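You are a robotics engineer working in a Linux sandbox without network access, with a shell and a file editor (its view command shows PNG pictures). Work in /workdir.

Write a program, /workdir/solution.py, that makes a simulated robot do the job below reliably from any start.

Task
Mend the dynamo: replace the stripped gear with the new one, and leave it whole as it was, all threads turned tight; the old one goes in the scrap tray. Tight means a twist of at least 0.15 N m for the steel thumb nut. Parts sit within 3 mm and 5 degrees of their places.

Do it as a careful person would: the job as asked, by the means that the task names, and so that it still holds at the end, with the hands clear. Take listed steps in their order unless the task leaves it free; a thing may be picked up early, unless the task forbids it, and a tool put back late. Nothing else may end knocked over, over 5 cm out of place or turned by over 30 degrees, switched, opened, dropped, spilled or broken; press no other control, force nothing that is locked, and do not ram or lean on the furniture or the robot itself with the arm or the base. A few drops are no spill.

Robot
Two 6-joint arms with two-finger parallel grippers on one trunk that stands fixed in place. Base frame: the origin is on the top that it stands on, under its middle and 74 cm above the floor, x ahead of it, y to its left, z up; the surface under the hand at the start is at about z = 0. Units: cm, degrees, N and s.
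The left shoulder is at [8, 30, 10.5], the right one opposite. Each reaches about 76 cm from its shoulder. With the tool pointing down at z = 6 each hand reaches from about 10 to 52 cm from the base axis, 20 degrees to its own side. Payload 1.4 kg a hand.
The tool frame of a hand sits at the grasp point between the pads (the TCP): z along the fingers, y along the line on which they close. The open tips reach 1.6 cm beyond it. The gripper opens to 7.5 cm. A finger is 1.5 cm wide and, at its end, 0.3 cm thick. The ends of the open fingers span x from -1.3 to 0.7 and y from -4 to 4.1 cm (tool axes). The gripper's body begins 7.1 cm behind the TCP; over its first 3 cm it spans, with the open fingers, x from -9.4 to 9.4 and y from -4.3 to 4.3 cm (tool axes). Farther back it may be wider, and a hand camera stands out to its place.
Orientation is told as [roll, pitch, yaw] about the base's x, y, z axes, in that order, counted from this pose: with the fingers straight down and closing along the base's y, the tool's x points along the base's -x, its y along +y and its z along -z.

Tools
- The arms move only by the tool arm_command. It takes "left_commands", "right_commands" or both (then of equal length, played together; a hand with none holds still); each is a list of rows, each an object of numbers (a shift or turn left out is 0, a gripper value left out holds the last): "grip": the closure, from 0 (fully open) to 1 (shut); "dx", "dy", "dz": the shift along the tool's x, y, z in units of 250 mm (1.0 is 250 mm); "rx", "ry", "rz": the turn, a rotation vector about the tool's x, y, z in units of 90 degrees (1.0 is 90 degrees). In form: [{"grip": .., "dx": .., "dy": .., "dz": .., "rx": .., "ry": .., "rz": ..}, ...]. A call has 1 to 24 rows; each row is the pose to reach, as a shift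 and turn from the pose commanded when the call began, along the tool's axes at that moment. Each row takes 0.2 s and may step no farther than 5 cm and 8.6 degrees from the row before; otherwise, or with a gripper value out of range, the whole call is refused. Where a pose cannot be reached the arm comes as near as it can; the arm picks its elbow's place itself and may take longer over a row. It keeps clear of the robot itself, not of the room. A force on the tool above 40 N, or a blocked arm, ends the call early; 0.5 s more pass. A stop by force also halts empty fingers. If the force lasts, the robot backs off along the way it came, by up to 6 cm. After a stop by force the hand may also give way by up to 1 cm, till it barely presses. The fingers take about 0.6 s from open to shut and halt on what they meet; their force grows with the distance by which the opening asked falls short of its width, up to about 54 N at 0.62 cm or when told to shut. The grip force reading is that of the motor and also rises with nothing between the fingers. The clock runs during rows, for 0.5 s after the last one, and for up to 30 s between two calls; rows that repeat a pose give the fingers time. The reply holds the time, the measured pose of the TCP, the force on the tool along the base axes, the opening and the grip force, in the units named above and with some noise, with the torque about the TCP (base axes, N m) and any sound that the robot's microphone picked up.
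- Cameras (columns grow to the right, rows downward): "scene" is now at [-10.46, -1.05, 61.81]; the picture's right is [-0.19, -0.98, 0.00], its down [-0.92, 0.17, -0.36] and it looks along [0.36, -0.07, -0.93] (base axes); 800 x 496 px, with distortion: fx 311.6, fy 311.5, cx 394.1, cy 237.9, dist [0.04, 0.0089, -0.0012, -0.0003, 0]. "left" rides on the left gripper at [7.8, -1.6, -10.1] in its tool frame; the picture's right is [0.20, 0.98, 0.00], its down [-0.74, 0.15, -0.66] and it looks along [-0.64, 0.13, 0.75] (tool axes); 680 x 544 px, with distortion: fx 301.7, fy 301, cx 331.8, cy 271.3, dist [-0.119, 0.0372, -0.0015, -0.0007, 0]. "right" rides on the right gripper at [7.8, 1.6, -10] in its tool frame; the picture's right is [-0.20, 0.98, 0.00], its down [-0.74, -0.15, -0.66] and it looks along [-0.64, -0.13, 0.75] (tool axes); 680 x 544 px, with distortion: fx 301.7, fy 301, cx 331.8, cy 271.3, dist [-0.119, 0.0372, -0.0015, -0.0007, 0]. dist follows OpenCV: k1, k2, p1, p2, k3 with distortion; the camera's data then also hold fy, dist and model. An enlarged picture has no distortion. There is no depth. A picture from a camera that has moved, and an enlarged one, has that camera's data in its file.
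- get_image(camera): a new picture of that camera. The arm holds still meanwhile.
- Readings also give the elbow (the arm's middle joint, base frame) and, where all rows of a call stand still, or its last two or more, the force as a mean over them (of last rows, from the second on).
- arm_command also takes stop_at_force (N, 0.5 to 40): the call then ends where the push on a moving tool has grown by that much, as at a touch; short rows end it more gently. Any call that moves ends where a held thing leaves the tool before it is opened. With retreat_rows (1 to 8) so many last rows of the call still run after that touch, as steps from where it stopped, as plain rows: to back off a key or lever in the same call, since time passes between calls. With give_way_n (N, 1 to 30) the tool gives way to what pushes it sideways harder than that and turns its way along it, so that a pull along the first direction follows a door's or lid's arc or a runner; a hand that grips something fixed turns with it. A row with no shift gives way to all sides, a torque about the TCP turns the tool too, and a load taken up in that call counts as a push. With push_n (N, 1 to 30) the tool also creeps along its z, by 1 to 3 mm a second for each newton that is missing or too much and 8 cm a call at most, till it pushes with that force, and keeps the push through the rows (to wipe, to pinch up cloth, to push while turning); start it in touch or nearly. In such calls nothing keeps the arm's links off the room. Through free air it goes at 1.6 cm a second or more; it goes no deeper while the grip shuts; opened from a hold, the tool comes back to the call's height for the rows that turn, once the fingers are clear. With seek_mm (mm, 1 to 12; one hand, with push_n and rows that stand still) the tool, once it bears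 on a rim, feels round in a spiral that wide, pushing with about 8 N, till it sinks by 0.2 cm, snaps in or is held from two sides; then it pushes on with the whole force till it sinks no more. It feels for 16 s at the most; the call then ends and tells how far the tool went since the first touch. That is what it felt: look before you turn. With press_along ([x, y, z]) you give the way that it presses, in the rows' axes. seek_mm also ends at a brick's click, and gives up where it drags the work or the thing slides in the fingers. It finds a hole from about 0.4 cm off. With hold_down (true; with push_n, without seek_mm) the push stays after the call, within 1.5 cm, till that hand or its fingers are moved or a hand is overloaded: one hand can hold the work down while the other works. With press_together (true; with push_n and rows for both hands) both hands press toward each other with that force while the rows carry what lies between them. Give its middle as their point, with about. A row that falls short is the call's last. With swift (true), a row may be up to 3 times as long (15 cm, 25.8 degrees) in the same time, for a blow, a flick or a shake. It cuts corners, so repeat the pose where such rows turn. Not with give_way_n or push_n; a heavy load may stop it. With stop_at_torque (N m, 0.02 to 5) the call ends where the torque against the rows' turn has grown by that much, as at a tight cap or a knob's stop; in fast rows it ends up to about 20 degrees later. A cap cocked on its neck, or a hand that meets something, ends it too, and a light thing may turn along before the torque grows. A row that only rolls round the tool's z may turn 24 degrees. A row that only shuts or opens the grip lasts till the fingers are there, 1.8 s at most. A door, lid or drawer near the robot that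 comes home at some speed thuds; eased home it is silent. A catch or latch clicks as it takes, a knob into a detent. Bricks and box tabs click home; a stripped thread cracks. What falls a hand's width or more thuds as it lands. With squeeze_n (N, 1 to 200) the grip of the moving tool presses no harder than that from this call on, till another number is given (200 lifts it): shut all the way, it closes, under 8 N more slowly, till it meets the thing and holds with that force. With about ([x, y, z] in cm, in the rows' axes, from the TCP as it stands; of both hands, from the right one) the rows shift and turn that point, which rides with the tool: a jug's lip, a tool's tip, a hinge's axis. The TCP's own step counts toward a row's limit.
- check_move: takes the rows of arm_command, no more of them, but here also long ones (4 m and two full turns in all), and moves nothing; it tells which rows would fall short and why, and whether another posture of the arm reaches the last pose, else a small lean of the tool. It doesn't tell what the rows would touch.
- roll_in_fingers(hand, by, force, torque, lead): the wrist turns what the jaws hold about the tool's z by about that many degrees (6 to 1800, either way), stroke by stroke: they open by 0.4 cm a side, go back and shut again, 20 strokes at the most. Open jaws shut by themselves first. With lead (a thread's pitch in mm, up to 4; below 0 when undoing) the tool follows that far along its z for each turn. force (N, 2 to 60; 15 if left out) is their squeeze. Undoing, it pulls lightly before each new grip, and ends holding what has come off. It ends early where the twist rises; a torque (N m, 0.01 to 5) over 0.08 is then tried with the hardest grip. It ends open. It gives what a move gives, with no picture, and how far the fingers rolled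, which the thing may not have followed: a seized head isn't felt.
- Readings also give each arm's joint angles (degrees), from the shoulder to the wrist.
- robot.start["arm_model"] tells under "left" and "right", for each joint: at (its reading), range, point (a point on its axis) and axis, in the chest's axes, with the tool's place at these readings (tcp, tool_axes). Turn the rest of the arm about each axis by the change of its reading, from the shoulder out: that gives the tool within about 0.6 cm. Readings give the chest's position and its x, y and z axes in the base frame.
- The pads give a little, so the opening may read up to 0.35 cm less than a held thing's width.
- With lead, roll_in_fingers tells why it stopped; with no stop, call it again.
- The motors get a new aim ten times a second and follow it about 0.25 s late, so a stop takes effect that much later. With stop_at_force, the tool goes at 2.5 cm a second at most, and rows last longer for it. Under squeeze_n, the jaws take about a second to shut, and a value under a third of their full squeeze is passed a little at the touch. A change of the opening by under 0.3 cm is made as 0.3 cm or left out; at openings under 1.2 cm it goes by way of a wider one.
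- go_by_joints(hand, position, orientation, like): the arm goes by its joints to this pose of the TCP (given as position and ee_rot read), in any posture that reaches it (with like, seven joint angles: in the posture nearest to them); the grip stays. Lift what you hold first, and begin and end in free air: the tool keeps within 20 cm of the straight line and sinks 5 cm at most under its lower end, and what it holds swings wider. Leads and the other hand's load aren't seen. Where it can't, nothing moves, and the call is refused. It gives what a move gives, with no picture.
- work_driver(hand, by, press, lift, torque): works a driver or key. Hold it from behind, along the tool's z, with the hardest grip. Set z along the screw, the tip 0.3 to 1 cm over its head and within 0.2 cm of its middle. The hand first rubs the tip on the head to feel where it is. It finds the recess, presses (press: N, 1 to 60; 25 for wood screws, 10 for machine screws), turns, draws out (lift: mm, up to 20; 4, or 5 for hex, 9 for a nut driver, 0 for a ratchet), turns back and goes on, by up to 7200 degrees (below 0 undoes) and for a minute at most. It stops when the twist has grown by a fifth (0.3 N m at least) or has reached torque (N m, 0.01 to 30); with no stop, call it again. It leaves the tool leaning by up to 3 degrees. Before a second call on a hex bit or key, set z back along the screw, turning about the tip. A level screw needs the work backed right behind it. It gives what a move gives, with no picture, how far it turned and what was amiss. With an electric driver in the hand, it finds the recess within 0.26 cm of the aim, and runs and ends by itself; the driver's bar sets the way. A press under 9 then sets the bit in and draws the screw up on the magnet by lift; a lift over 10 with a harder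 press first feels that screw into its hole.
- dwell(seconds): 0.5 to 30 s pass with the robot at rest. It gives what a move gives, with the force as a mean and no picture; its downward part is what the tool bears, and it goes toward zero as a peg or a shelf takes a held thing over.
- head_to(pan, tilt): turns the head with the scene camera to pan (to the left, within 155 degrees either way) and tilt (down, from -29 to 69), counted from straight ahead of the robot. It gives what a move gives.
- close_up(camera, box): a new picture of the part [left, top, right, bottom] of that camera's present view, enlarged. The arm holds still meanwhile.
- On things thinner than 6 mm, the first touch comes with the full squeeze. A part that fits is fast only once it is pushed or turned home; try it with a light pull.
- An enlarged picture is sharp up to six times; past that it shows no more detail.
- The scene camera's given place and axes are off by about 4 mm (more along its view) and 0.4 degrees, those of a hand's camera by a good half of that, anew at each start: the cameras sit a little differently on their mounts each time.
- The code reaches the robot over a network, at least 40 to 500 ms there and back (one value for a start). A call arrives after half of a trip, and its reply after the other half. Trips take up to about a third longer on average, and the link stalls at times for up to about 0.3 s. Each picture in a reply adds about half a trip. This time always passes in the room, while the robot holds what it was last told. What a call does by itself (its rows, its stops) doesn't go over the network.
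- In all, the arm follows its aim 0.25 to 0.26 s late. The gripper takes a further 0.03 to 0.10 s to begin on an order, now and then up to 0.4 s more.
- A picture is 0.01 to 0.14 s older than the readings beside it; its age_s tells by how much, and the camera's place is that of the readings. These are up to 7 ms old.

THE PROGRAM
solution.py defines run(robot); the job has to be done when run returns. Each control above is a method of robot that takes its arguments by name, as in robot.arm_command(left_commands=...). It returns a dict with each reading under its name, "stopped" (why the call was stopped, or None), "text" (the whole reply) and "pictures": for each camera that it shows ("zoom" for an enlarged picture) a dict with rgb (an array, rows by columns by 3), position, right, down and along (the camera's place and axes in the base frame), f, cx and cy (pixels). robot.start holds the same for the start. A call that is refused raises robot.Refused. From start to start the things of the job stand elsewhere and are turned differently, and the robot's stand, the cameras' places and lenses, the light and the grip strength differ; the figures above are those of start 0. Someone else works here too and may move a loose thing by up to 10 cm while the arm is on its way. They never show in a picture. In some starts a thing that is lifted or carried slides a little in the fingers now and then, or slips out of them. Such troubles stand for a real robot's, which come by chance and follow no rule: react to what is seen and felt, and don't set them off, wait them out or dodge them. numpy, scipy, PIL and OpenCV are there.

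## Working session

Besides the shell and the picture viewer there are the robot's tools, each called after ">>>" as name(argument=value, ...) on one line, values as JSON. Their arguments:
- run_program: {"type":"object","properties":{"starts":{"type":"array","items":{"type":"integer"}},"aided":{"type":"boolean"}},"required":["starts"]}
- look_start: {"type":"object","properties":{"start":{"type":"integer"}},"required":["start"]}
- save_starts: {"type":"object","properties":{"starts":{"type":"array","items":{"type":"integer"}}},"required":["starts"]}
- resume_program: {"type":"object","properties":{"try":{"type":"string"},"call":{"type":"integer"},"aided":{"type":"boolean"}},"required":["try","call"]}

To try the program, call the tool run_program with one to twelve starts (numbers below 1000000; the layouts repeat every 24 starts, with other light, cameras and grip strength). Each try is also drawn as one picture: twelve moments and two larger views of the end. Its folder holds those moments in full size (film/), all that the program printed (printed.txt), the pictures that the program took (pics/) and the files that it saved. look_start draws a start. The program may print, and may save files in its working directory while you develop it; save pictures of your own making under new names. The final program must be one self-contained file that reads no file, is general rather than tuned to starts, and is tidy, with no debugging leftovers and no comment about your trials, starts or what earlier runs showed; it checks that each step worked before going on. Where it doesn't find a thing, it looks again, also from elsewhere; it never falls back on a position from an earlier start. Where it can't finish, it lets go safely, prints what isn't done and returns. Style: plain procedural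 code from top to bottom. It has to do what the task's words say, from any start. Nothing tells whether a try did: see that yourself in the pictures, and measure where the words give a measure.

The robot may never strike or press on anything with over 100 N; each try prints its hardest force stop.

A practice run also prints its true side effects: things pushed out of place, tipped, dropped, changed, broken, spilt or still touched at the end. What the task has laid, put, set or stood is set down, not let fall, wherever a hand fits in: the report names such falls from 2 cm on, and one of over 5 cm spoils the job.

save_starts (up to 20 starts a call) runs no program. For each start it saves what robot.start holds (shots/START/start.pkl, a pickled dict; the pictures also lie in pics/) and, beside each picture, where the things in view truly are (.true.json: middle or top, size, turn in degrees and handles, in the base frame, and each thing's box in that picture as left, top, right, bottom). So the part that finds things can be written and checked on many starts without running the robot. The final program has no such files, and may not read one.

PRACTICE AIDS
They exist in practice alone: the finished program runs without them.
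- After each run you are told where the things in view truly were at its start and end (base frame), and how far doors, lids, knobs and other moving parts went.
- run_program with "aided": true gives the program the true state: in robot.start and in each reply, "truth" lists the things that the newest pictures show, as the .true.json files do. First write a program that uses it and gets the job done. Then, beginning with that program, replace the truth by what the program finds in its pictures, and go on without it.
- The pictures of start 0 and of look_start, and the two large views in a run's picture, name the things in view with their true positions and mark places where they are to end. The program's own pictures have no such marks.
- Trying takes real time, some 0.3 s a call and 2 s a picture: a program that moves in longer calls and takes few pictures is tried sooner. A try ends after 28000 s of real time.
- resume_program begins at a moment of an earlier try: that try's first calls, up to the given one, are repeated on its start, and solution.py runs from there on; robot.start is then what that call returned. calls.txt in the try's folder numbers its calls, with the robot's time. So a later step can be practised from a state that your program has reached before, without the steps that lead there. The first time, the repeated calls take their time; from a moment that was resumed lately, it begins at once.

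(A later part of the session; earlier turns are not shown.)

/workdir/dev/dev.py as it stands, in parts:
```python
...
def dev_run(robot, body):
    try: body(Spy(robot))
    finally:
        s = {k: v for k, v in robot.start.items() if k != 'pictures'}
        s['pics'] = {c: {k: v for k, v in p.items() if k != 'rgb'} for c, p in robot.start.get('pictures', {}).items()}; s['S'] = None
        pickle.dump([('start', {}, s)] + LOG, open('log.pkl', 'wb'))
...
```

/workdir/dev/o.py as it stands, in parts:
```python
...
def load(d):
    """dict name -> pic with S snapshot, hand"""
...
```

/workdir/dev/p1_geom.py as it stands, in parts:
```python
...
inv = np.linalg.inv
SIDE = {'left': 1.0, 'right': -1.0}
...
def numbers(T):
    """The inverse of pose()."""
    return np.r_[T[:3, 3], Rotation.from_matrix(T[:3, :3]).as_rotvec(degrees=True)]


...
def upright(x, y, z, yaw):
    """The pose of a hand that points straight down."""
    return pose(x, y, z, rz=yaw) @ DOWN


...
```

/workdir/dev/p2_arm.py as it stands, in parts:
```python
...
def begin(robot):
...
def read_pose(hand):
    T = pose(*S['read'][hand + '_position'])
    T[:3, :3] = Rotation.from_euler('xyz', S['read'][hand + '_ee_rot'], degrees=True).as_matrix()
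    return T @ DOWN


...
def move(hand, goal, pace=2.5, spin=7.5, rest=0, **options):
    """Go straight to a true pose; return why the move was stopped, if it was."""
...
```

```bash
cd /workdir; cat dev/p4_job.py; cat dev/dev.py; cat dev/e13.py; cat dev/mk.sh; cat dev/o.py
```

```text
# ---------------------------------------------------------------- the job

STUD = {'left': -10.0, 'right': 10.0}
ALONG = {'left': 0.0, 'right': 180.0}
SHAFT, PIN = -3.48, 1.56
TRAVEL = 12.5


def over(u, v, z, yaw):
    return dynamo() @ upright(u, v, z, yaw)


def rest_pose(hand):
    return upright(21, 30 * SIDE[hand], 13, 0)


def rise(hand, z=TRAVEL, **options):
    goal = true_pose(hand)
    goal[2, 3] = z
    return move(hand, goal, **options)


def yaw_at_roll(hand, place, roll):
    """The heading that the hand has over this place when its last joint reads roll."""
    yaw = heading(forward(hand, joints_for(hand, upright(*place, 0)) * [1, 1, 1, 1, 1, 0]))
    for _ in range(12):
        yaw += np.clip(roll - SIDE[hand] * joints_for(hand, upright(*place, yaw))[5], -40, 40) * 0.8
    return yaw


def wake(hand):
    x, y, z = read_pose(hand)[:3, 3]
    move(hand, upright(22, y, max(z, 13), 0))
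    move(hand, rest_pose(hand))
    trace('mount', fit_mount(hand, picture(hand)))
    for u, yaw in ((0.9, -20), (0.5, 25), (0.7, 0)):
        move(hand, over(u * STUD[hand], 0, TRAVEL + 0.5, ALONG[hand] + yaw))
        look(hand)
        show(hand)


def go(hand, goal, height=TRAVEL):
    """Up, across at a safe height and down."""
    here = true_pose(hand)
    if np.linalg.norm(goal[:2, 3] - here[:2, 3]) > 1.5 or abs(wrap(heading(goal) - heading(here))) > 20:
        if here[2, 3] < height - 0.5:
            rise(hand, height)
        if goal[2, 3] < height - 0.5:
            move(hand, pose(z=height - goal[2, 3]) @ goal)
    move(hand, goal)


def lower(hand, goal, force=6):
    """Go down the last bit slowly, till the goal or till something is met."""
    move(hand, goal, pace=0.15, stop_at_force=force)
    trace('lower', (true_pose(hand)[2, 3] - goal[2, 3]).round(2), (S['read']['stopped'] or '')[:60])


def easiest(hand, place, yaws):
    """The first of these headings that the wrist can take over a place."""
    rolls = [abs(joints_for(hand, upright(*place[:3], yaw))[5]) for yaw in yaws]
    return next((yaw for yaw, roll in zip(yaws, rolls) if roll < 105), yaws[int(np.argmin(rolls))])


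def grasp_pose(hand, name, thing):
    place = thing[:3, 3] + [0, 0, PARTS[name]['tips'] + TIP]
    u, v, _ = carry(inv(dynamo()), place)
    away = np.array([u - np.clip(u, -11.5, 11.5), v])
    yaw = np.degrees(np.arctan2(place[1] - 30 * SIDE[hand], place[0] - 6))
    if np.linalg.norm(away) < 9:
        yaw = heading(dynamo()) + np.degrees(np.arctan2(away[1], away[0]))
    if name == 'knob':
        yaw += wrap(heading(thing) - yaw, 30)
    if name == 'bar':
        yaw = heading(thing)
    return upright(*place, easiest(hand, place, [yaw, yaw + 180]))


def find(hand, name, near):
    """Look for a part from above where it is expected, then from round about."""
    above = grasp_pose(hand, name, near)
    above[2, 3] = TRAVEL
    for shift in ((0, 0), (-7, 0), (7, 0), (0, -9), (0, 9)):
        view = above @ pose(*shift)
        if shift != (0, 0) and (joint_margin(joints_for(hand, view)) < 1 or view[0, 3] > 29 or view[0, 3] < 11):
            continue
        go(hand, view)
        pic = picture(hand)
        sight_case(hand, pic)
        found = spot(hand, pic, name, near, 15)
        if found is not None:
            return found
    raise Trouble(f'the {name} is not to be found')


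def grip(hand, name):
    return abs(shut(hand, PARTS[name]['force']) - PARTS[name]['width']) < 0.25


def let_go(hand, name):
    set_opening(hand, PARTS[name]['width'] + 1.8)


def pick(hand, name, near):
    """Take up a part that lies about; give its pose in the tool frame."""
    for _ in range(4):
        let_go(hand, name)
        near = find(hand, name, near)
        go(hand, pose(z=4.0) @ grasp_pose(hand, name, near))
        found = spot_closely(hand, name, near)
        if found is None:
            continue
        near, grasp = found, grasp_pose(hand, name, found)
        move(hand, pose(z=0.8) @ grasp, pace=1.2)
        lower(hand, grasp, 10)
        if grip(hand, name):
            show(hand, 'gripped')
            held = inv(true_pose(hand)) @ near
            rise(hand, grasp[2, 3] + 2, pace=0.7)
            held = in_hand(hand, name, DOWN @ pose(z=-TIP - PARTS[name]['tips'], rz=heading(near) - heading(grasp)))
            if held is not None:
                return held
            lower(hand, grasp)
    raise Trouble(f'the {name} could not be taken up')


def set_down(hand, name, goal):
    """Lower what is held till it stands, and let go; goal is the hand's pose then."""
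    go(hand, pose(z=1.0) @ goal)
    lower(hand, pose(z=-0.35) @ goal)
    let_go(hand, name)


def stroke_ends(hand):
    place = carry(dynamo(), [STUD[hand], 0, 8.6])
    return [yaw_at_roll(hand, place, roll) - heading(dynamo()) for roll in (-111, 111)]


def comes_free(hand, u):
    """Lift what is gripped a little; where the case comes along, go down again."""
    look(hand)
    start, lifted = true_pose(hand)[2, 3], 0.0
    for step in (0.6, 0.6):
        send(hand, [pose(z=-step * f) for f in (0.33, 0.67, 1)])
        lifted += step
        gap = true_pose(hand)[2, 3] - start - case_raised(hand, u)
        show(hand, f'pulled {lifted} gap {gap:.2f}')
        if gap < 0.4 * lifted:
            send(hand, [pose(z=lifted * f) for f in (0.33, 0.67, 1)])
            loosen_dynamo(0.1, 0.4)
            return False
    return True


def undo_nut(hand, risen=0.0):
    u = STUD[hand]
    set_opening(hand, 4.2)
    first, last = stroke_ends(hand)
    if not risen:
        move(hand, over(u, 0, 11, first), spin=15, swift=True)
        look(hand)
    for _ in range(16):
        aim = upright(u, 0, 6.85 + TIP + risen, first)
        move(hand, dynamo() @ aim, pace=1.5, spin=18, swift=True, rest=1)
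        settle(hand, aim)
        width = shut(hand, 25)
        show(hand, 'shut')
        if abs(width - 2.43) > 0.2:
            raise Trouble('no nut')
        risen = min(risen + 0.1 * (last - first) / 360, 0.7)
        move(hand, over(u, 0, 6.85 + TIP + risen, last), spin=10.5, swift=True)
        show(hand, 'turned')
        loosen_dynamo(0.05, 0.25)
        if risen > 0.61 and comes_free(hand, u):
            return
        set_opening(hand, 4.2)


import pickle, copy, time as _time, os
np.set_printoptions(linewidth=200, suppress=True, precision=3)
LOG = []
T0=_time.time()
def trace(*a): print(f"[{len(LOG)+S.get('base',0)} {S['read']['time']:.0f}s w{_time.time()-T0:.0f}]", *a)
def checkpoint(name):
    pickle.dump(({k: v for k, v in S.items() if k != 'robot'}, len(LOG) + S.get('base', 0)), open(f'ck_{name}.pkl', 'wb'))
    print('CHECKPOINT', name, 'call', len(LOG) + S.get('base', 0))
def relens():
    S.setdefault('place', {})
    if 'lens' not in S: S['lens'] = pickle.load(open('/workdir/shots/0/start.pkl', 'rb'))['pictures']
def restore(robot, path):
    d, n = pickle.load(open(path, 'rb')); S.update(d); S['robot'] = robot; S['base'] = n; relens()
def restore_log(robot, d, call):
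    L = pickle.load(open(d + '/log.pkl', 'rb')); base = next(e['S'].get('base', 0) for _, _, e in L if e.get('S'))
    snap = [e['S'] for _, _, e in L[:call - base + 1] if e.get('S')][-1]
    S.update(snap); S['robot'] = robot; S['base'] = call; relens()
    S['read'] = [e for _, _, e in L[:call - base + 1] if 'left_position' in e][-1]
def show(h, tag=''):
    r = S['read']; extra = [l for l in r['text'].split('\n') if not l.startswith(('right_', 'left_', 'chest', 'head', 'time', 'left joints', 'right joints', 'stops so far'))]
    T = inv(dynamo()) @ true_pose(h)
    trace(tag, 'at', T[:3, 3].round(2), numbers(T @ DOWN)[3:].round(1), 'F', r[h + '_force'], 'T', r[h + '_torque'], 'w', r[h + '_grip_width'], r[h + '_finger_force'], (r['stopped'] or '')[:70], extra or '')
def truth(name, r=None):
    return [(t.get('centre'), t.get('yaw'), t.get('tilt'), t.get('foot_top_z')) for t in (r or LOG[-1][2]).get('truth', []) if t['name'] == name]
class Spy:
    def __init__(self, robot): self._r = robot; self.start = robot.start; self.Refused = robot.Refused
    def __getattr__(self, name):
        f = getattr(self._r, name)
        def call(**kw):
            r = f(**kw)
            e = {k: v for k, v in r.items() if k != 'pictures'}
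            e['pics'] = {c: {k: v for k, v in p.items() if k != 'rgb'} for c, p in r.get('pictures', {}).items()}
            e['S'] = copy.deepcopy({k: v for k, v in S.items() if k not in ('robot','lens')}) if e['pics'] else None
            if e['S']: e['S']['read'] = {k: v for k, v in e['S']['read'].items() if k != 'pictures'}
            LOG.append((name, kw, e))
            return r
        return call
def dev_run(robot, body):
    try: body(Spy(robot))
    finally:
        s = {k: v for k, v in robot.start.items() if k != 'pictures'}
        s['pics'] = {c: {k: v for k, v in p.items() if k != 'rgb'} for c, p in robot.start.get('pictures', {}).items()}; s['S'] = None
        pickle.dump([('start', {}, s)] + LOG, open('log.pkl', 'wb'))
def zoom_at(h,P,w):
    return enlarged(h,carry(inv(true_pose(h))@dynamo(),P),w)
def tr(name):
    t=truth(name)
    return t
def body(robot):
    restore(robot,'/workdir/runs/015_start0/ck_bar_off.pkl')
    h='right'
    let_go(h,'old gear'); pic=picture(h); tray=spot_tray(pic,hand_camera(h,pic))
    go(h,over(PIN,0,10.5,200)); look(h)
    aim=upright(PIN,0,4.85+TIP,200); move(h,dynamo()@aim,pace=1.2); settle(h,aim); print(grip(h,'old gear')); show(h)
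    rise(h,8.6,pace=0.3); show(h); held=in_hand(h,'old gear',DOWN@pose(z=-TIP-0.85,rz=9-200)); rise(h,10.5); look(h); print(tr('stripped gear'),tr('small gear'),tr('large gear'))
    go(h,upright(*tray,10.5,20),10.5); pic=picture(h); tray=spot_tray(pic,hand_camera(h,pic))
    set_down(h,'old gear',upright(*tray,0.4+0.85+TIP,20)); rise(h); pic=picture(h); spot(h,pic,'old gear',pose(*tray,0.4),8); print(tr('stripped gear'))
    go(h,rest_pose(h))
    h='left'
    held=pick(h,'new gear',pose(21,31,0.4))
    go(h,over(PIN+3,0,10.5,0),10.5); pic=look(h); z=zoom_at(h,(SHAFT,0,4.6),9); cam=inv(dynamo())@hand_camera(h,z)
    print('phase',tooth_phase(z,cam,(SHAFT,0,4.6),3.0,30,contrast(z['soft'][...,0],z['soft'][...,2])))
    go(h,over(PIN,0,9.0,0),9); held=in_hand(h,'new gear',held)
    checkpoint('gear_held')
    def attempt(dx,dy,dphi):
        base=heading(DOWN@held)
        target=pose(PIN+dx,dy,4.0,rz=base+wrap(9+dphi-base,18)); aim=target@inv(held)
        move(h,dynamo()@pose(z=2.0)@aim,rest=1); settle(h,pose(z=2.0)@aim,near=0.05)
        lower(h,dynamo()@pose(z=-0.1)@aim,8); look(h); T=inv(dynamo())@true_pose(h)@held
        print('TRY',dx,dy,dphi,'->',numbers(T).round(2),S['read']['left_force'],tr('new gear'),[t[0][1] for t in (tr('small gear'),tr('large gear')) if t],tr('dynamo case')[0][:2])
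        move(h,dynamo()@pose(z=2.0)@aim,pace=0.5)
    for a in ((0,0,0),(0.1,0,0),(0,0.15,0),(-0.2,0,0),(0,0,3),(0,0,-5),(0,0,9),(0,0,0)):
        attempt(*a)
        held=in_hand(h,'new gear',held)
def run(robot): dev_run(robot,body)
#!/bin/bash
cd /workdir/dev; cat p[0-9]_*.py dev.py "$@" > ../solution.py; python3 -c "import ast;ast.parse(open('../solution.py').read())"
import glob as _g
for _f in sorted(_g.glob('/workdir/dev/p[0-9]_*.py')): exec(open(_f).read())
import pickle, json, glob, copy
from PIL import Image, ImageDraw
np.set_printoptions(linewidth=200, suppress=True, precision=3)
def trace(*a): print(*a)
def load(d):
    """dict name -> pic with S snapshot, hand"""
    d='/workdir/runs/'+d
    L = pickle.load(open(d + '/log.pkl', 'rb')); out = {}; last=None
    files = {c: sorted(glob.glob(f'{d}/pics/*_{c}.png'),key=lambda f:int(f.split('/')[-1].split('_')[0])) for c in ('left', 'right', 'scene', 'zoom')}
    n={c:sum(c in e['pics'] for _,_,e in L) for c in files}
    for c in files: files[c]=files[c][len(files[c])-n[c]:] if n[c]<=len(files[c]) else [None]*(n[c]-len(files[c]))+files[c]
    base=next((e['S'].get('base',0) for _,_,e in L if e.get('S')),0)
    for i, (k, a, e) in enumerate(L):
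        for c, p in e['pics'].items():
            f = files[c].pop(0)
            if f is None or e['S'] is None: continue
            p = dict(p); p['file']=f; p['name'] = f.split('/')[-1][:-4]; p['hand'] = a.get('camera', c); p['S']=e['S']; p['call']=i+base; p['truth']=e.get('truth')
            out[p['name']]=p
    return out
def use(p):
    S.clear(); S.update(copy.deepcopy(p['S']))
    q=prepared(dict(p, rgb=np.array(Image.open(p['file']).convert('RGB'))))
    if p['hand'] in SIDE and 'zoom' not in p['name']: q['hidden']=gripper_mask(p['hand'],q)
    return q
def overlay(pic, sets, z=1):
    m = Image.fromarray(pic['rgb']).resize((pic['rgb'].shape[1] * z, pic['rgb'].shape[0] * z), Image.BICUBIC); d = ImageDraw.Draw(m)
    for px, col in sets:
        for x, y in (np.asarray(px).reshape(-1, 2) + 0.5) * z - 0.5: d.rectangle([x - 0.6, y - 0.6, x + 0.6, y + 0.6], fill=col)
    d.text((3,3),pic.get('name',''),fill='yellow')
    return m
def sheet(ims, cols=3, out='/tmp/a.png', w=None):
    if w: ims=[m.resize((w,int(m.height*w/m.width)),Image.LANCZOS) for m in ims]
    w=max(m.width for m in ims); h=max(m.height for m in ims); W=Image.new('RGB',(w*cols,h*((len(ims)+cols-1)//cols)))
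    for i,m in enumerate(ims): W.paste(m,((i%cols)*w,(i//cols)*h))
    W.save(out)
def ortho(pic,cam,z,c,half,n=500,tick=0.5):
    g,col,seen=plan_view(pic,cam,z,np.array(c)-half,np.array(c)+half,2*half/n)
    m=Image.fromarray(np.uint8(col*seen[...,None]).transpose(1,0,2)[::-1]); d=ImageDraw.Draw(m)
    for t in np.arange(-np.floor(half/tick),np.floor(half/tick)+1)*tick:
        p=(t+half)/2/half*n; d.line([p,n/2-3,p,n/2+3],fill='cyan'); d.line([n/2-3,p,n/2+3,p],fill='cyan')
    d.text((3,3),f"{pic['name']} z={z}",fill='yellow'); return m
```

```bash
cd /workdir; cat runs/016_start0/printed.txt | cut -c1-260; python3 - <<'E'
import pickle
L=pickle.load(open('runs/016_start0/log.pkl','rb'))
for i,(k,a,e) in enumerate(L):
    if k=='arm_command' and 'left_commands' in a:
        extra=[l for l in e['text'].split('\n') if not l.startswith(('right_', 'left_', 'chest', 'head', 'time', 'left joints', 'right joints', 'stops so far'))]
        if extra: print(i,len(a['left_commands']),e['left_position'],e['left_joint angles'],extra)
E
```

```text
[305 587s w62] tray 0.81 [ 21.  -21.3]
[310 596s w72]   settle [-0.04  0.07  0.04  0.26 -0.22 -0.13]
True
[311 599s w75]  at [1.63 0.08 6.42] [   0.6   -0.3 -159.9] F [-1.2, -2.4, 0.1] T [0.03, -0.07, 0.02] w 1.7 26.2  
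[312 601s w80]  at [1.58 0.11 8.43] [   0.6   -0.3 -160. ] F [-1.1, 0.2, -1.5] T [0.04, -0.02, -0.02] w 1.7 27.1  
[313 601s w82] in hand old gear 1 0.54 [  0.07   0.02   0.11  -2.52   0.07 169.99]
[([19.7, 2.9, 9.0], -67.0, 0, [8.1, 9.9])] [([20.3, -0.2, 4.9], -77.0, 0, [4.0, 5.8])] [([18.5, 7.7, 5.7], -77.0, 0, [4.0, 7.5])]
[317 608s w93] tray 0.69 [ 20.4 -21.6]
[319 613s w98] lower 0.43 stopped in row 9 (right hand): the force on the tool changed
[322 616s w102] spot old gear 0.92 0.6 [ 20.8 -21.7   0.3   0.    0.    0. ] [ 20.77 -21.6    0.31  -0.01  -0.05  -7.5 ]
[([21.4, -21.5, 1.3], -170.0, 0, [0.4, 2.2])]
[326 620s w108] case left 12 surprise 2.4 [-0.15 -0.07 -0.05  0.22 -0.31 -0.21]
[326 620s w108] spot new gear 0.98 0.8 [20.42 30.71  0.3   0.    0.    0.  ] [20.56 30.83  0.3   0.01 -0.09 -0.34]
[328 623s w111] closely new gear 0.82 [20.5  30.82  0.47  0.2  -0.92 -0.46]
[331 628s w114] lower 3.52 
[335 634s w119] case left 13 surprise 2.4 [-0.15 -0.07 -0.05  0.23 -0.42 -0.11]
[335 634s w119] spot new gear 0.99 0.79 [20.36 30.67  0.3   0.    0.    0.  ] [20.55 30.82  0.3   0.02 -0.07 -0.46]
[337 636s w121] closely new gear 0.82 [20.48 30.81  0.48  0.26 -0.9  -0.52]
[339 640s w123] lower 3.59 
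[343 646s w128] case left 13 surprise 2.1 [-0.14 -0.05 -0.04  0.2  -0.38 -0.14]
[343 646s w128] spot new gear 0.99 0.8 [20.33 30.81  0.3   0.    0.    0.  ] [20.55 30.83  0.3  -0.   -0.06 -0.38]
[345 648s w131] closely new gear 0.82 [20.49 30.85  0.46  0.2  -0.88 -0.29]
[347 652s w133] lower 3.5 
[351 657s w138] case left 13 surprise 2.5 [-0.15 -0.06 -0.05  0.23 -0.55 -0.03]
[351 657s w139] spot new gear 0.99 0.79 [20.34 30.7   0.3   0.    0.    0.  ] [20.57 30.76  0.3  -0.   -0.07 -0.54]
[353 659s w141] closely new gear 0.83 [20.47 30.84  0.46  0.22 -0.86 -0.39]
[359 669s w149] lower 3.59 
Traceback (most recent call last):
  File "solution.py", line 972, in run
    def run(robot): dev_run(robot,body)
                    ~~~~~~~^^^^^^^^^^^^
  File "solution.py", line 936, in dev_run
    try: body(Spy(robot))
         ~~~~^^^^^^^^^^^^
  File "solution.py", line 957, in body
    held=pick(h,'new gear',pose(21,31,0.4))
  File "solution.py", line 843, in pick
    raise Trouble(f'the {name} could not be taken up')
<run_path>.Trouble: the new gear could not be taken up
26 3 [21.1, 31.05, 6.38] [-4.3, -16.7, 0.0, 132.7, 62.9, 88.6, -4.4] ["left hand out of reach, approached as far as the arm can: row 1 (row 1: the arm would meet the robot's body; short by 0.8 cm and 0.0 degrees)"]
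27 24 [21.19, 31.05, 6.28] [-4.2, -16.5, 0.0, 132.7, 62.7, 88.6, -4.4] ["left hand out of reach, approached as far as the arm can: row 3 (row 3: the arm would meet the robot's body; short by 0.4 cm and 0.0 degrees)"]
28 24 [21.19, 31.05, 6.28] [-4.2, -16.5, 0.0, 132.7, 62.7, 88.6, -4.4] ["left hand out of reach, approached as far as the arm can: row 2 (row 2: the arm would meet the robot's body; short by 0.3 cm and 0.0 degrees)"]
35 3 [21.14, 30.86, 6.37] [-3.3, -16.8, 0.0, 132.7, 62.9, 88.9, -4.0] ["left hand out of reach, approached as far as the arm can: row 1 (row 1: the arm would meet the robot's body; short by 0.7 cm and 0.0 degrees)"]
36 24 [21.13, 30.86, 6.37] [-3.3, -16.8, 0.0, 132.7, 62.9, 88.9, -4.0] ["left hand out of reach, approached as far as the arm can: row 3 (row 3: the arm would meet the robot's body; short by 0.4 cm and 0.0 degrees)"]
43 3 [21.14, 31.0, 6.27] [-4.2, -16.6, 0.0, 132.8, 62.7, 88.5, -4.1] ["left hand out of reach, approached as far as the arm can: row 1 (row 1: the arm would meet the robot's body; short by 0.6 cm and 0.0 degrees)"]
44 24 [21.13, 31.0, 6.26] [-4.2, -16.6, 0.0, 132.8, 62.7, 88.5, -4.1] ["left hand out of reach, approached as far as the arm can: row 3 (row 3: the arm would meet the robot's body; short by 0.5 cm and 0.0 degrees)"]
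51 3 [21.07, 30.92, 6.45] [-3.9, -16.8, 0.0, 132.5, 63.3, 88.5, -4.1] ["left hand out of reach, approached as far as the arm can: row 1 (row 1: the arm would meet the robot's body; short by 0.8 cm and 0.0 degrees)"]
52 24 [21.08, 30.91, 6.36] [-3.8, -16.6, 0.0, 132.6, 63.1, 88.5, -4.1] ["left hand out of reach, approached as far as the arm can: row 3 (row 3: the arm would meet the robot's body; short by 0.4 cm and 0.0 degrees)"]
53 24 [21.08, 30.91, 6.36] [-3.8, -16.6, 0.0, 132.6, 63.1, 88.5, -4.1] ["left hand out of reach, approached as far as the arm can: row 3 (row 3: the arm would meet the robot's body; short by 0.5 cm and 0.0 degrees)"]
54 24 [21.08, 30.91, 6.36] [-3.8, -16.6, 0.0, 132.6, 63.1, 88.5, -4.1] ["left hand out of reach, approached as far as the arm can: row 3 (row 3: the arm would meet the robot's body; short by 0.4 cm and 0.0 degrees)"]
55 24 [21.08, 30.91, 6.35] [-3.8, -16.6, 0.0, 132.6, 63.1, 88.5, -4.1] ["left hand out of reach, approached as far as the arm can: row 3 (row 3: the arm would meet the robot's body; short by 0.4 cm and 0.0 degrees)"]
56 24 [21.07, 30.91, 6.35] [-3.8, -16.6, 0.0, 132.6, 63.1, 88.5, -4.1] ["left hand out of reach, approached as far as the arm can: row 2 (row 2: the arm would meet the robot's body; short by 0.3 cm and 0.0 degrees)"]
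```

```bash
cd /workdir; cat dev/e9.py; head -c 3000 runs/012_start8/printed.txt; ls shots; python3 - <<'E'
import json,glob
for s in range(20):
    f=sorted(glob.glob(f'shots/{s}/**/*scene.true.json',recursive=True))
    d=json.load(open(f[0]))
    d=d if isinstance(d,list) else d.get('things',d)
    print(s,[(t['name'],t.get('centre'),t.get('yaw')) for t in d if t['name'] in ('new gear','dynamo case','scrap tray') or 'leaf' in t['name']])
print([t['name'] for t in d])
E
```

```text
def rows_of(steps):
    return [dict(zip(('dx','dy','dz','rx','ry','rz'),map(float,numbers(s)/[25,25,25,90,90,90]))) for s in steps]
def body(robot):
    begin(robot)
    S['state'][26:]=spot_dynamo(prepared(robot.start['pictures']['scene']))[0]
    for h,u in (('left',-10),('right',10)):
        p=read_pose(h)[:3,3]
        move(h,upright(22,p[1],13,0))
        P=carry(dynamo(),[u,0,0]); sw=np.degrees(np.arctan2(P[1]-30*SIDE[h],P[0]-6))
        print(h,'nut',P.round(1),'swing',round(sw),'r',np.hypot(P[1]-30*SIDE[h],P[0]-6).round(1))
        a0=sw+SIDE[h]*60
        move(h,upright(P[0],P[1],12,a0)); show(h)
        for z in (8.4,):
          for sg in (1,-1):
            ys=[y for y in a0+sg*np.arange(0,200,10) if abs(y-sw)<135]
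            r=robot.check_move(**{h+'_commands':rows_of([inv(read_pose(h))@upright(P[0],P[1],z,y) for y in ys])})
            print([int(y-sw) for y in ys]); print({k:v for k,v in r.items() if k not in('pictures',)})
        move(h,upright(22,30*SIDE[h],13,0))
def run(robot): dev_run(robot,body)
left nut [17.3 20.   0. ] swing -42 r 15.1
[2 5s w4]  at [-9.99 -0.25 11.99] [  0.2   0.3 115.8] F [-1.3, 1.4, 0.3] T [0.04, 0.03, -0.09] w 7.5 0.0 None []
[60, 70, 80, 90, 100, 110, 120, 130]
{'stopped': None, 'text': 'every row is in reach', 'every row is in reach': ''}
[60, 50, 40, 30, 20, 10, 0, -10, -20, -30, -40, -50, -60, -70, -80, -90, -100, -110, -120, -130]
{'stopped': None, 'text': "left hand would fall short: row 20 (row 20: the arm would meet the robot's body; short by 0.0 cm and 99.0 degrees; another posture of the arm reaches the last pose)", 'left hand would fall short': "row 20 (row 20: the arm would meet the robot's body; short by 0.0 cm and 99.0 degrees; another posture of the arm reaches the last pose)"}
right nut [14.6  0.2  0. ] swing 74 r 31.4
[7 13s w12]  at [ 9.97 -0.02 12.11] [  0.1   0.2 112.1] F [-1.6, -4.2, -2.1] T [0.06, 0.01, 0.01] w 7.5 0.0 None []
[-60, -50, -40, -30, -20, -10, 0, 10, 20, 30, 40, 50, 59, 69, 79, 89, 99, 109, 119, 130]
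{'stopped': None, 'text': 'right hand would fall short: row 20 (row 20: joint 6 at its end (1 is at the shoulder); short by 0.3 cm and 105.0 degrees; no clear posture reaches the last pose from here; it does with the tool turned by [6.0, -14.0, 0.0] degrees about the base axes)', 'right hand would fall short': 'row 20 (row 20: joint 6 at its end (1 is at the shoulder); short by 0.3 cm and 105.0 degrees; no clear posture reaches the last pose from here; it does with the tool turned by [6.0, -14.0, 0.0] degrees about the base axes)'}
[-60, -70, -80, -90, -100, -110, -120, -130]
{'stopped': None, 'text': 'right hand would fall short: row 8 (row 8: joint 6 at its end (1 is at the shoulder); short by 0.2 cm and 5.0 degrees; no clear posture reaches the last pose from here; it does with the tool turned by [3.0, 15.0, 0.0] degrees about the base axes)', 'right hand would fall short': 'row 8 (row 8: joint 6 at its end (1 is at the shoulder); short by 0.2 cm and 5.0 degrees; no clear posture reaches the last pose from here; it does with the tool turned by [3.0, 15.0, 0.0] degrees about the base axes)'}
0
1
10
11
12
13
14
15
16
17
18
19
2
3
4
5
6
7
8
9
0 [('dynamo case', [19.1, 4.2, 3.6], -77.0), ('new gear', [21.0, 31.0, 1.3], 90.0), ('scrap tray', [21.4, -21.1, 1.2], -90.0), ('dynamo leaflet', [39.5, 0.1, 13.3], -91.0)]
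1 [('dynamo case', [20.4, 4.7, 3.6], -101.0), ('new gear', [21.0, 31.0, 1.3], 90.0), ('scrap tray', [21.9, -17.4, 1.2], -88.0), ('dynamo leaflet', [39.6, 11.8, 13.3], -89.0)]
2 [('dynamo case', [17.8, 4.3, 3.6], -81.0), ('new gear', [21.0, 31.0, 1.3], 90.0), ('scrap tray', [21.5, -19.1, 1.2], -87.0), ('dynamo leaflet', [40.0, 0.8, 13.3], -87.0)]
3 [('dynamo case', [17.7, 8.6, 3.6], -104.0), ('new gear', [21.0, 31.0, 1.3], 90.0), ('scrap tray', [22.5, -14.9, 1.2], -89.0), ('dynamo leaflet', [40.3, 2.1, 13.3], -92.0)]
4 [('dynamo case', [18.5, 7.4, 3.6], -67.0), ('new gear', [21.0, 31.0, 1.3], 90.0), ('dynamo leaflet', [40.4, 9.6, 13.3], -91.0), ('scrap tray', [22.0, -17.1, 1.2], -95.0)]
5 [('dynamo case', [18.4, 9.3, 3.6], -77.0), ('new gear', [21.0, 31.0, 1.3], 90.0), ('dynamo leaflet', [40.1, -1.9, 13.3], -89.0), ('scrap tray', [16.9, -11.8, 1.2], -3.0)]
6 [('dynamo case', [21.3, 10.0, 3.6], -83.0), ('new gear', [21.0, 31.0, 1.3], 90.0), ('scrap tray', [20.8, -11.8, 1.2], 162.0), ('dynamo leaflet', [40.1, 0.8, 13.3], -90.0)]
7 [('dynamo case', [18.4, 7.0, 3.6], -83.0), ('new gear', [21.0, 31.0, 1.3], 90.0), ('scrap tray', [21.2, -20.2, 1.2], -92.0), ('dynamo leaflet', [39.9, 6.9, 13.3], -87.0)]
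8 [('dynamo case', [16.3, 10.3, 3.6], -98.0), ('new gear', [21.0, 31.0, 1.3], 90.0), ('scrap tray', [21.0, -17.5, 1.2], -90.0), ('dynamo leaflet', [39.7, 2.7, 13.3], -85.0)]
9 [('dynamo case', [19.2, 5.2, 3.6], -110.0), ('new gear', [21.0, 31.0, 1.3], 90.0), ('scrap tray', [21.9, -22.3, 1.2], -85.0), ('dynamo leaflet', [40.0, 7.0, 13.3], -90.0)]
10 [('dynamo case', [15.4, 5.3, 3.6], -72.0), ('new gear', [21.0, 31.0, 1.3], 90.0), ('scrap tray', [22.8, -20.7, 1.2], -91.0), ('dynamo leaflet', [39.8, -1.9, 13.3], -90.0)]
11 [('dynamo case', [15.2, 6.7, 3.6], -93.0), ('new gear', [21.0, 31.0, 1.3], 90.0), ('dynamo leaflet', [38.5, 7.7, 13.3], -92.0), ('scrap tray', [21.0, -17.5, 1.2], -90.0)]
12 [('dynamo case', [19.4, 9.1, 3.6], -79.0), ('new gear', [21.0, 31.0, 1.3], 90.0), ('scrap tray', [21.0, -20.3, 1.2], -79.0), ('dynamo leaflet', [39.9, 7.3, 13.3], -90.0)]
13 [('dynamo case', [21.1, 6.0, 3.6], -82.0), ('new gear', [21.0, 31.0, 1.3], 90.0), ('dynamo leaflet', [40.0, 7.0, 13.3], -90.0), ('scrap tray', [21.6, -16.1, 1.2], -72.0)]
14 [('dynamo case', [22.9, 10.3, 3.6], -90.0), ('new gear', [21.0, 31.0, 1.3], 90.0), ('dynamo leaflet', [40.6, 6.9, 13.3], -89.0), ('scrap tray', [20.2, -11.8, 1.2], -166.0)]
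15 [('dynamo case', [14.6, 8.0, 3.6], -93.0), ('new gear', [21.0, 36.0, 1.3], 90.0), ('dynamo leaflet', [40.1, 7.4, 13.3], -95.0), ('scrap tray', [21.0, -12.5, 1.2], -90.0)]
16 [('dynamo case', [19.1, 6.8, 3.6], -76.0), ('new gear', [21.0, 31.0, 1.3], 90.0), ('dynamo leaflet', [40.2, 6.4, 13.3], -89.0), ('scrap tray', [22.3, -15.1, 1.2], -93.0)]
17 [('dynamo case', [19.2, 7.2, 3.6], -84.0), ('new gear', [21.0, 31.0, 1.3], 90.0), ('scrap tray', [22.7, -18.0, 1.2], -93.0), ('dynamo leaflet', [39.8, -1.9, 13.3], -90.0)]
18 [('dynamo case', [20.0, 9.0, 3.6], -97.0), ('new gear', [21.0, 31.0, 1.3], 90.0), ('scrap tray', [21.0, -17.5, 1.2], -90.0), ('dynamo leaflet', [38.5, -1.2, 13.3], -89.0)]
19 [('dynamo case', [12.7, 5.7, 3.6], -91.0), ('new gear', [21.0, 31.0, 1.3], 90.0), ('scrap tray', [21.8, -20.6, 1.2], -93.0), ('dynamo leaflet', [40.1, 8.0, 13.3], -92.0)]
['dynamo case', 'large gear', 'new gear', 'cover bar', 'steel thumb nut', 'steel thumb nut', 'hand knob', 'stripped gear', 'scrap tray inside', 'spares tray', 'scrap tray', 'dynamo leaflet', 'tape measure', 'orange t-shirt', 'offcut bin']
```

View /workdir/start0/pics/000_scene.png

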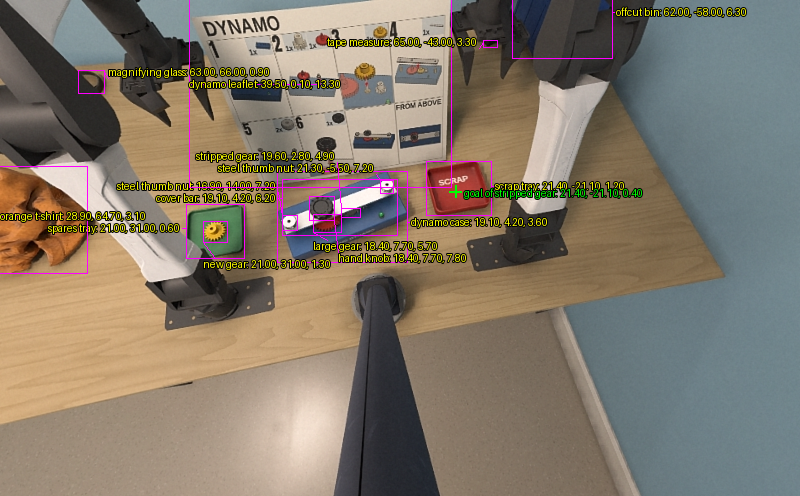

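```bash
cd /workdir/dev; cat > e14.py <<'E'
def rows_of(steps):
    return [dict(zip(('dx','dy','dz','rx','ry','rz'),map(float,numbers(s)/[25,25,25,90,90,90]))) for s in steps]
def body(robot):
    begin(robot)
    h='left'
    p=read_pose(h)[:3,3]
    move(h,upright(22,p[1],13,0)); move(h,upright(22,30,13,0))
    for sw in (0,50,-50):
      for z in (1.5,2.8,5.8):
        for r in (9,11,13,15,17,19):
            s=''
            x,y=6+r*np.cos(np.radians(sw)),30+r*np.sin(np.radians(sw))
            for yaw in range(-105,106,15):
                rep=robot.check_move(left_commands=rows_of([inv(read_pose(h))@upright(x,y,13,sw+yaw),inv(read_pose(h))@upright(x,y,z,sw+yaw)]))
                t=rep['text']
                s+='.' if 'every row' in t else 'B' if 'body' in t else 'J' if 'joint' in t else '?'
            print(sw,z,r,s)
    print(t)
def run(robot): dev_run(robot,body)
E
./mk.sh e14.py
```

```text
(no output)
```

>>> run_program(starts=[0])

```text
start 0: the program ran to its end; ended at 332 s after 812 calls; force stops 0; side effects: none; picture: runs/017_start0/film.png
truly, at the start (base frame, cm): dynamo case middle [19.1, 4.2, 3.6], turned -77.0 degrees; large gear middle [18.4, 7.7, 5.7], turned -77.0 degrees; new gear middle [21.0, 31.0, 1.3], turned 90.0 degrees; cover bar middle [19.1, 4.2, 6.2], turned -77.0 degrees; steel thumb nut middle [16.9, 14.0, 7.2], turned -77.0 degrees; steel thumb nut middle [21.3, -5.5, 7.2], turned -77.0 degrees; hand knob middle [18.4, 7.7, 7.8], turned -77.0 degrees; stripped gear middle [19.6, 2.8, 4.9], turned -68.0 degrees; scrap tray inside top [21.4, -21.1, 0.4], turned -90.0 degrees; spares tray middle [21.0, 31.0, 0.6], turned -90.0 degrees; scrap tray middle [21.4, -21.1, 1.2], turned -90.0 degrees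; dynamo leaflet middle [39.5, 0.1, 13.3], turned -91.0 degrees; tape measure middle [65.0, -43.0, 3.3], turned -70.0 degrees; offcut bin middle [62.0, -58.0, 6.3], turned -90.0 degrees; orange t-shirt middle [28.9, 64.7, 3.1], its own corners (two of the hem, then the upper outer ends) [[32.1, 65.8, 0.9], [29.5, 66.5, 0.1], [23.1, 73.3, 0.1], [31.6, 54.7, 0.2]], the middle of its top edge [24.5, 63.0, 0.2], 21% lying open; magnifying glass middle [63.0, 66.0, 0.9], turned -65.0 degrees
truly, at the end (base frame, cm): dynamo case middle [19.1, 4.2, 3.6], turned -77.0 degrees; large gear middle [18.4, 7.7, 5.7], turned -77.0 degrees; new gear middle [21.0, 31.0, 1.3], turned 90.0 degrees; cover bar middle [19.1, 4.2, 6.2], turned -77.0 degrees; steel thumb nut middle [16.9, 14.0, 7.2], turned -77.0 degrees; steel thumb nut middle [21.3, -5.5, 7.2], turned -77.0 degrees; hand knob middle [18.4, 7.7, 7.8], turned -77.0 degrees; stripped gear middle [19.6, 2.8, 4.9], turned -68.0 degrees; scrap tray inside top [21.4, -21.1, 0.4], turned -90.0 degrees; spares tray middle [21.0, 31.0, 0.6], turned -90.0 degrees; scrap tray middle [21.4, -21.1, 1.2], turned -90.0 degrees; tape measure middle [65.0, -43.0, 3.3], turned -70.0 degrees; dynamo leaflet middle [39.5, 0.1, 13.3], turned -91.0 degrees; orange t-shirt middle [28.9, 64.7, 3.1], its own corners (two of the hem, then the upper outer ends) [[32.1, 65.8, 0.9], [29.5, 66.5, 0.1], [23.1, 73.3, 0.1], [31.6, 54.7, 0.2]], the middle of its top edge [24.5, 63.0, 0.2], 21% lying open; offcut bin middle [62.0, -58.0, 6.3], turned -90.0 degrees
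0 1.5 9 BBBBBBBBBBBBBBB
0 1.5 11 JBBBBBBBB..BBBB
0 1.5 13 BBB..BBBB....BB
0 1.5 15 .....BBB.......
0 1.5 17 ...............
0 1.5 19 ...............
0 2.8 9 BBBBBBBBB.BBBBB
0 2.8 11 JBBBBBBBB..BBBB
0 2.8 13 BBB..BBBB....BB
0 2.8 15 .....BBB.......
0 2.8 17 ...............
0 2.8 19 ...............
0 5.8 9 BBBBBBBBB.BBBBB
0 5.8 11 JBBB.BBBB..BBBB
0 5.8 13 B....BBB......B
0 5.8 15 ......B........
0 5.8 17 ...............
0 5.8 19 ...............
50 1.5 9 BBBBBBBBBBBBBBB
50 1.5 11 JBBBBBBBBBBBBBJ
50 1.5 13 BBB..BBBB.BBBBB
50 1.5 15 .....BBB.....BB
50 1.5 17 ...............
50 1.5 19 ...............
50 2.8 9 BBBBBBBBBBBBBBB
50 2.8 11 JBBBBBBBBBBBBBJ
50 2.8 13 BBB..BBBB.BBBBB
50 2.8 15 .....BBB......B
50 2.8 17 ...............
50 2.8 19 ...............
50 5.8 9 BBBBBBBBBBBBBBB
50 5.8 11 JBBBBBBBBBBBBBJ
50 5.8 13 B....BBB......B
50 5.8 15 ......B........
50 5.8 17 ...............
50 5.8 19 ...............
-50 1.5 9 BBBBBBBBBBBBBBB
-50 1.5 11 JBBBBBBBB..BBBJ
-50 1.5 13 BBBBBBBBB....BB
-50 1.5 15 BB...BBB.......
-50 1.5 17 ...............
-50 1.5 19 ...............
-50 2.8 9 BBBBBBBBB.BBBBB
-50 2.8 11 JBBBBBBBB..BBBJ
-50 2.8 13 BBBBBBBBB....BB
-50 2.8 15 BB...BBB.......
-50 2.8 17 ...............
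-50 2.8 19 ...............
-50 5.8 9 BBBBBBBBB.BBBBB
-50 5.8 11 JBBBBBBBB..BBBJ
-50 5.8 13 BBBB.BBB.....BB
-50 5.8 15 ......B........
-50 5.8 17 ...............
-50 5.8 19 ...............
every row is in reach
```

```bash
cd /workdir/dev; python3 - <<'E'
s=open('p4_job.py').read()
s=s.replace("""    yaw = np.degrees(np.arctan2(place[1] - 30 * SIDE[hand], place[0] - 6))
    if np.linalg.norm(away) < 9:
""","""    reach = place[:2] - [6, 30 * SIDE[hand]]
    yaw = np.degrees(np.arctan2(reach[1], reach[0])) + (45 * SIDE[hand] if np.linalg.norm(reach) < 18 else 0)
    if np.linalg.norm(away) < 9:
""")
open('p4_job.py','w').write(s)
E
./mk.sh e13.py
```

```text
(no output)
```

>>> resume_program(try="runs/015_start0", call=303, aided=true)

```text
start 0: the program ran to its end; ended at 720 s after 98 calls; force stops 0; side effects: dynamo gear is still touched; picture: runs/018_start0/film.png
truly, at the start (base frame, cm): dynamo case middle [19.1, 4.2, 3.6], turned -77.0 degrees; large gear middle [18.4, 7.7, 5.7], turned -77.0 degrees; new gear middle [21.0, 31.0, 1.3], turned 90.0 degrees; cover bar middle [19.1, 4.2, 6.2], turned -77.0 degrees; steel thumb nut middle [16.9, 14.0, 7.2], turned -77.0 degrees; steel thumb nut middle [21.3, -5.5, 7.2], turned -77.0 degrees; hand knob middle [18.4, 7.7, 7.8], turned -77.0 degrees; stripped gear middle [19.6, 2.8, 4.9], turned -68.0 degrees; scrap tray inside top [21.4, -21.1, 0.4], turned -90.0 degrees; spares tray middle [21.0, 31.0, 0.6], turned -90.0 degrees; scrap tray middle [21.4, -21.1, 1.2], turned -90.0 degrees; dynamo leaflet middle [39.5, 0.1, 13.3], turned -91.0 degrees; tape measure middle [65.0, -43.0, 3.3], turned -70.0 degrees; offcut bin middle [62.0, -58.0, 6.3], turned -90.0 degrees;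 orange t-shirt middle [28.9, 64.7, 3.1], its own corners (two of the hem, then the upper outer ends) [[32.1, 65.8, 0.9], [29.5, 66.5, 0.1], [23.1, 73.3, 0.1], [31.6, 54.7, 0.2]], the middle of its top edge [24.5, 63.0, 0.2], 21% lying open; magnifying glass middle [63.0, 66.0, 0.9], turned -65.0 degrees
truly, at the end (base frame, cm): dynamo case middle [19.3, 4.3, 3.6], turned -77.0 degrees; large gear middle [18.5, 7.7, 5.7], turned -76.0 degrees; small gear middle [20.3, -0.2, 4.9], turned -74.0 degrees; new gear middle [19.7, 2.7, 6.6], turned -32.0 degrees; cover bar middle [26.6, 42.3, 0.3], turned 0.0 degrees; steel thumb nut middle [20.8, 15.0, 4.5], turned -77.0 degrees; steel thumb nut middle [25.0, -4.6, 4.5], turned -31.0 degrees; hand knob middle [15.3, 47.1, 1.1], turned 41.0 degrees; stripped gear middle [21.1, -21.2, 1.3], turned -171.0 degrees; scrap tray inside top [21.4, -21.1, 0.4], turned -90.0 degrees; scrap tray middle [21.4, -21.1, 1.2], turned -90.0 degrees; dynamo leaflet middle [39.5, 0.1, 13.3], turned -91.0 degrees; spares tray middle [21.0, 31.0, 0.6], turned -90.0 degrees
, 7.6])] [-77.0, -77.0] ([19.3, 4.3, 3.6], -77.0)
[357 665s w120] in hand new gear 1 0.64 [ -0.13   0.11   0.11   0.86  -1.19 -48.86]
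[359 667s w126]   settle [-0.04  0.06 -0.05 -0.01 -0.09  0.27]
[361 671s w132] lower 1.87 stopped in row 5 (left hand): the force on the tool changed 
TRY 0 0.15 0 -> [  1.47   0.21   5.79  -0.04   0.1  -45.08] [0.3, -0.2, 1.7] [([19.8, 2.9, 6.6], -32.0, 1, [5.6, 7.6])] [-77.0, -77.0] ([19.3, 4.3, 3.6], -77.0)
[364 673s w138] in hand new gear 1 0.61 [ -0.17   0.12   0.13   0.73  -1.1  -48.89]
[366 675s w142]   settle [-0.08 -0.16 -0.06  0.01 -0.37  0.25]
[368 677s w146]   settle [0.02 0.01 0.   0.07 0.12 0.21]
[369 680s w149] lower 1.95 stopped in row 5 (left hand): the force on the tool changed 
TRY -0.2 0 0 -> [  1.33  -0.01   5.88   0.3   -0.3  -44.73] [-1.6, 3.1, 0.1] [([19.5, 3.0, 6.6], -32.0, 1, [5.7, 7.6])] [-77.0, -77.0] ([19.3, 4.3, 3.6], -77.0)
[372 682s w156] in hand new gear 1 0.64 [ -0.14   0.14   0.11   0.82  -1.16 -48.94]
[374 684s w161]   settle [ 0.06  0.08 -0.01  0.02  0.06 -0.4 ]
[376 688s w167] lower 1.91 stopped in row 4 (left hand): the force on the tool changed 
TRY 0 0 3 -> [  1.48  -0.1    5.81   0.    -0.01 -42.13] [0.5, 0.7, 1.6] [([19.5, 2.8, 6.6], -29.0, 1, [5.7, 7.6])] [-77.0, -77.0] ([19.3, 4.3, 3.6], -77.0)
[379 689s w173] in hand new gear 1 0.63 [ -0.17   0.13   0.1    0.84  -1.24 -48.9 ]
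[381 692s w179]   settle [-0.05 -0.23 -0.12 -0.11  0.05  0.92]
[383 694s w183]   settle [ 0.04  0.   -0.05 -0.12  0.04 -0.18]
[384 698s w190] lower 0.2 
TRY 0 0 -5 -> [  1.55   0.01   4.14   0.08  -0.28 -50.38] [-0.2, -1.0, 0.7] [([19.6, 2.8, 5.0], -38.0, 1, [4.0, 5.9])] [-72.0, -75.0] ([19.3, 4.3, 3.6], -77.0)
[387 701s w198] in hand new gear 1 0.64 [ -0.17   0.11   0.12   0.79  -1.26 -49.02]
[389 703s w202]   settle [ 0.05 -0.08  0.04 -0.2  -0.07  0.29]
[391 707s w208] lower 1.89 stopped in row 5 (left hand): the force on the tool changed 
TRY 0 0 9 -> [  1.46  -0.13   5.82   0.17   0.02 -54.22] [-1.1, 1.1, -0.3] [([19.4, 2.9, 6.6], -41.0, 1, [5.6, 7.6])] [-72.0, -75.0] ([19.3, 4.3, 3.6], -77.0)
[394 709s w214] in hand new gear 1 0.62 [ -0.22   0.1    0.09   0.83  -1.22 -49.04]
[396 711s w218]   settle [-0.06  0.04  0.03 -0.43  0.06 -0.04]
[398 717s w228] lower 0.18 
TRY 0 0 0 -> [  1.49   0.01   4.09  -0.23   0.19 -44.84] [-0.4, -0.6, 2.7] [([19.6, 2.8, 4.9], -32.0, 1, [3.9, 5.9])] [-74.0, -75.0] ([19.3, 4.3, 3.6], -77.0)
[401 719s w236] in hand new gear 1 0.63 [ -0.17   0.08   0.07   0.78  -1.15 -48.98]
```

```bash
cd /workdir; cat runs/018_start0/printed.txt | cut -c1-260 | sed -n 9,40p; ls runs/018_start0/pics | tail -40
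```

```text
[319 613s w34] lower 0.43 stopped in row 9 (right hand): the force on the tool changed
[322 616s w38] spot old gear 0.92 0.61 [ 20.4 -21.3   0.3   0.    0.    0. ] [ 20.5  -21.27   0.3   -0.02  -0.06  -8.36]
[([21.1, -21.2, 1.3], -171.0, 0, [0.4, 2.2])]
[326 622s w43] case left 0 surprise 0.0 [0. 0. 0. 0. 0. 0.]
[326 622s w43] spot new gear 0.97 0.79 [20.42 30.71  0.3   0.    0.    0.  ] [20.54 30.85  0.3   0.06 -0.03 -0.36]
[328 624s w45] closely new gear 0.8 [20.49 30.82  0.46  0.93 -0.38 -0.39]
[330 629s w48] lower -0.08 
[331 632s w51] gripped at [-25.52   7.49   2.79] [  0.2   0.1 126. ] F [-0.3, -0.1, -0.4] T [0.0, -0.02, 0.0] w 1.7 32.6  
[333 633s w54] in hand new gear 1 0.62 [ -0.02  -0.02   0.1    0.79  -1.21 -48.84]
phase (np.float64(0.04210099043679343), np.float64(0.11764326910525198))
[339 642s w70] in hand new gear 1 0.63 [ -0.21   0.11   0.12   0.86  -1.08 -48.79]
CHECKPOINT gear_held call 339
[341 645s w76]   settle [-0.06  0.18  0.06 -0.    0.37 -0.57]
[343 647s w80]   settle [ 0.09 -0.04 -0.03 -0.14 -0.2  -0.07]
[345 652s w88] lower 0.19 
TRY 0 0 0 -> [  1.5    0.01   4.12  -0.07  -0.   -44.79] [0.4, 0.7, 2.9] [([19.6, 2.8, 4.9], -32.0, 1, [4.0, 5.9])] [-77.0, -77.0] ([19.3, 4.3, 3.6], -77.0)
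[348 655s w98] in hand new gear 1 0.64 [ -0.19   0.12   0.09   0.84  -1.23 -48.84]
[350 657s w104]   settle [ 0.11 -0.07 -0.04  0.14  0.48  0.17]
[352 659s w108]   settle [-0.02  0.06  0.03  0.19  0.05 -0.27]
[354 663s w115] lower 1.89 stopped in row 6 (left hand): the force on the tool changed 
TRY 0.1 0 0 -> [  1.6   -0.1    5.82  -0.02  -0.06 -45.2 ] [-1.6, 3.9, -1.1] [([19.5, 2.7, 6.6], -32.0, 1, [5.7, 7.6])] [-77.0, -77.0] ([19.3, 4.3, 3.6], -77.0)
[357 665s w120] in hand new gear 1 0.64 [ -0.13   0.11   0.11   0.86  -1.19 -48.86]
[359 667s w126]   settle [-0.04  0.06 -0.05 -0.01 -0.09  0.27]
[361 671s w132] lower 1.87 stopped in row 5 (left hand): the force on the tool changed 
TRY 0 0.15 0 -> [  1.47   0.21   5.79  -0.04   0.1  -45.08] [0.3, -0.2, 1.7] [([19.8, 2.9, 6.6], -32.0, 1, [5.6, 7.6])] [-77.0, -77.0] ([19.3, 4.3, 3.6], -77.0)
[364 673s w138] in hand new gear 1 0.61 [ -0.17   0.12   0.13   0.73  -1.1  -48.89]
[366 675s w142]   settle [-0.08 -0.16 -0.06  0.01 -0.37  0.25]
[368 677s w146]   settle [0.02 0.01 0.   0.07 0.12 0.21]
[369 680s w149] lower 1.95 stopped in row 5 (left hand): the force on the tool changed 
TRY -0.2 0 0 -> [  1.33  -0.01   5.88   0.3   -0.3  -44.73] [-1.6, 3.1, 0.1] [([19.5, 3.0, 6.6], -32.0, 1, [5.7, 7.6])] [-77.0, -77.0] ([19.3, 4.3, 3.6], -77.0)
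[372 682s w156] in hand new gear 1 0.64 [ -0.14   0.14   0.11   0.82  -1.16 -48.94]
[374 684s w161]   settle [ 0.06  0.08 -0.01  0.02  0.06 -0.4 ]
414_left.json
414_left.png
417_left.json
417_left.png
419_zoom.json
419_zoom.png
421_left.json
421_left.png
423_left.json
423_left.png
425_left.json
425_left.png
428_zoom.json
428_zoom.png
430_left.json
430_left.png
433_left.json
433_left.png
435_zoom.json
435_zoom.png
437_left.json
437_left.png
439_left.json
439_left.png
441_left.json
441_left.png
443_zoom.json
443_zoom.png
445_left.json
445_left.png
448_left.json
448_left.png
450_zoom.json
450_zoom.png
452_left.json
452_left.png
455_left.json
455_left.png
458_zoom.json
458_zoom.png
```

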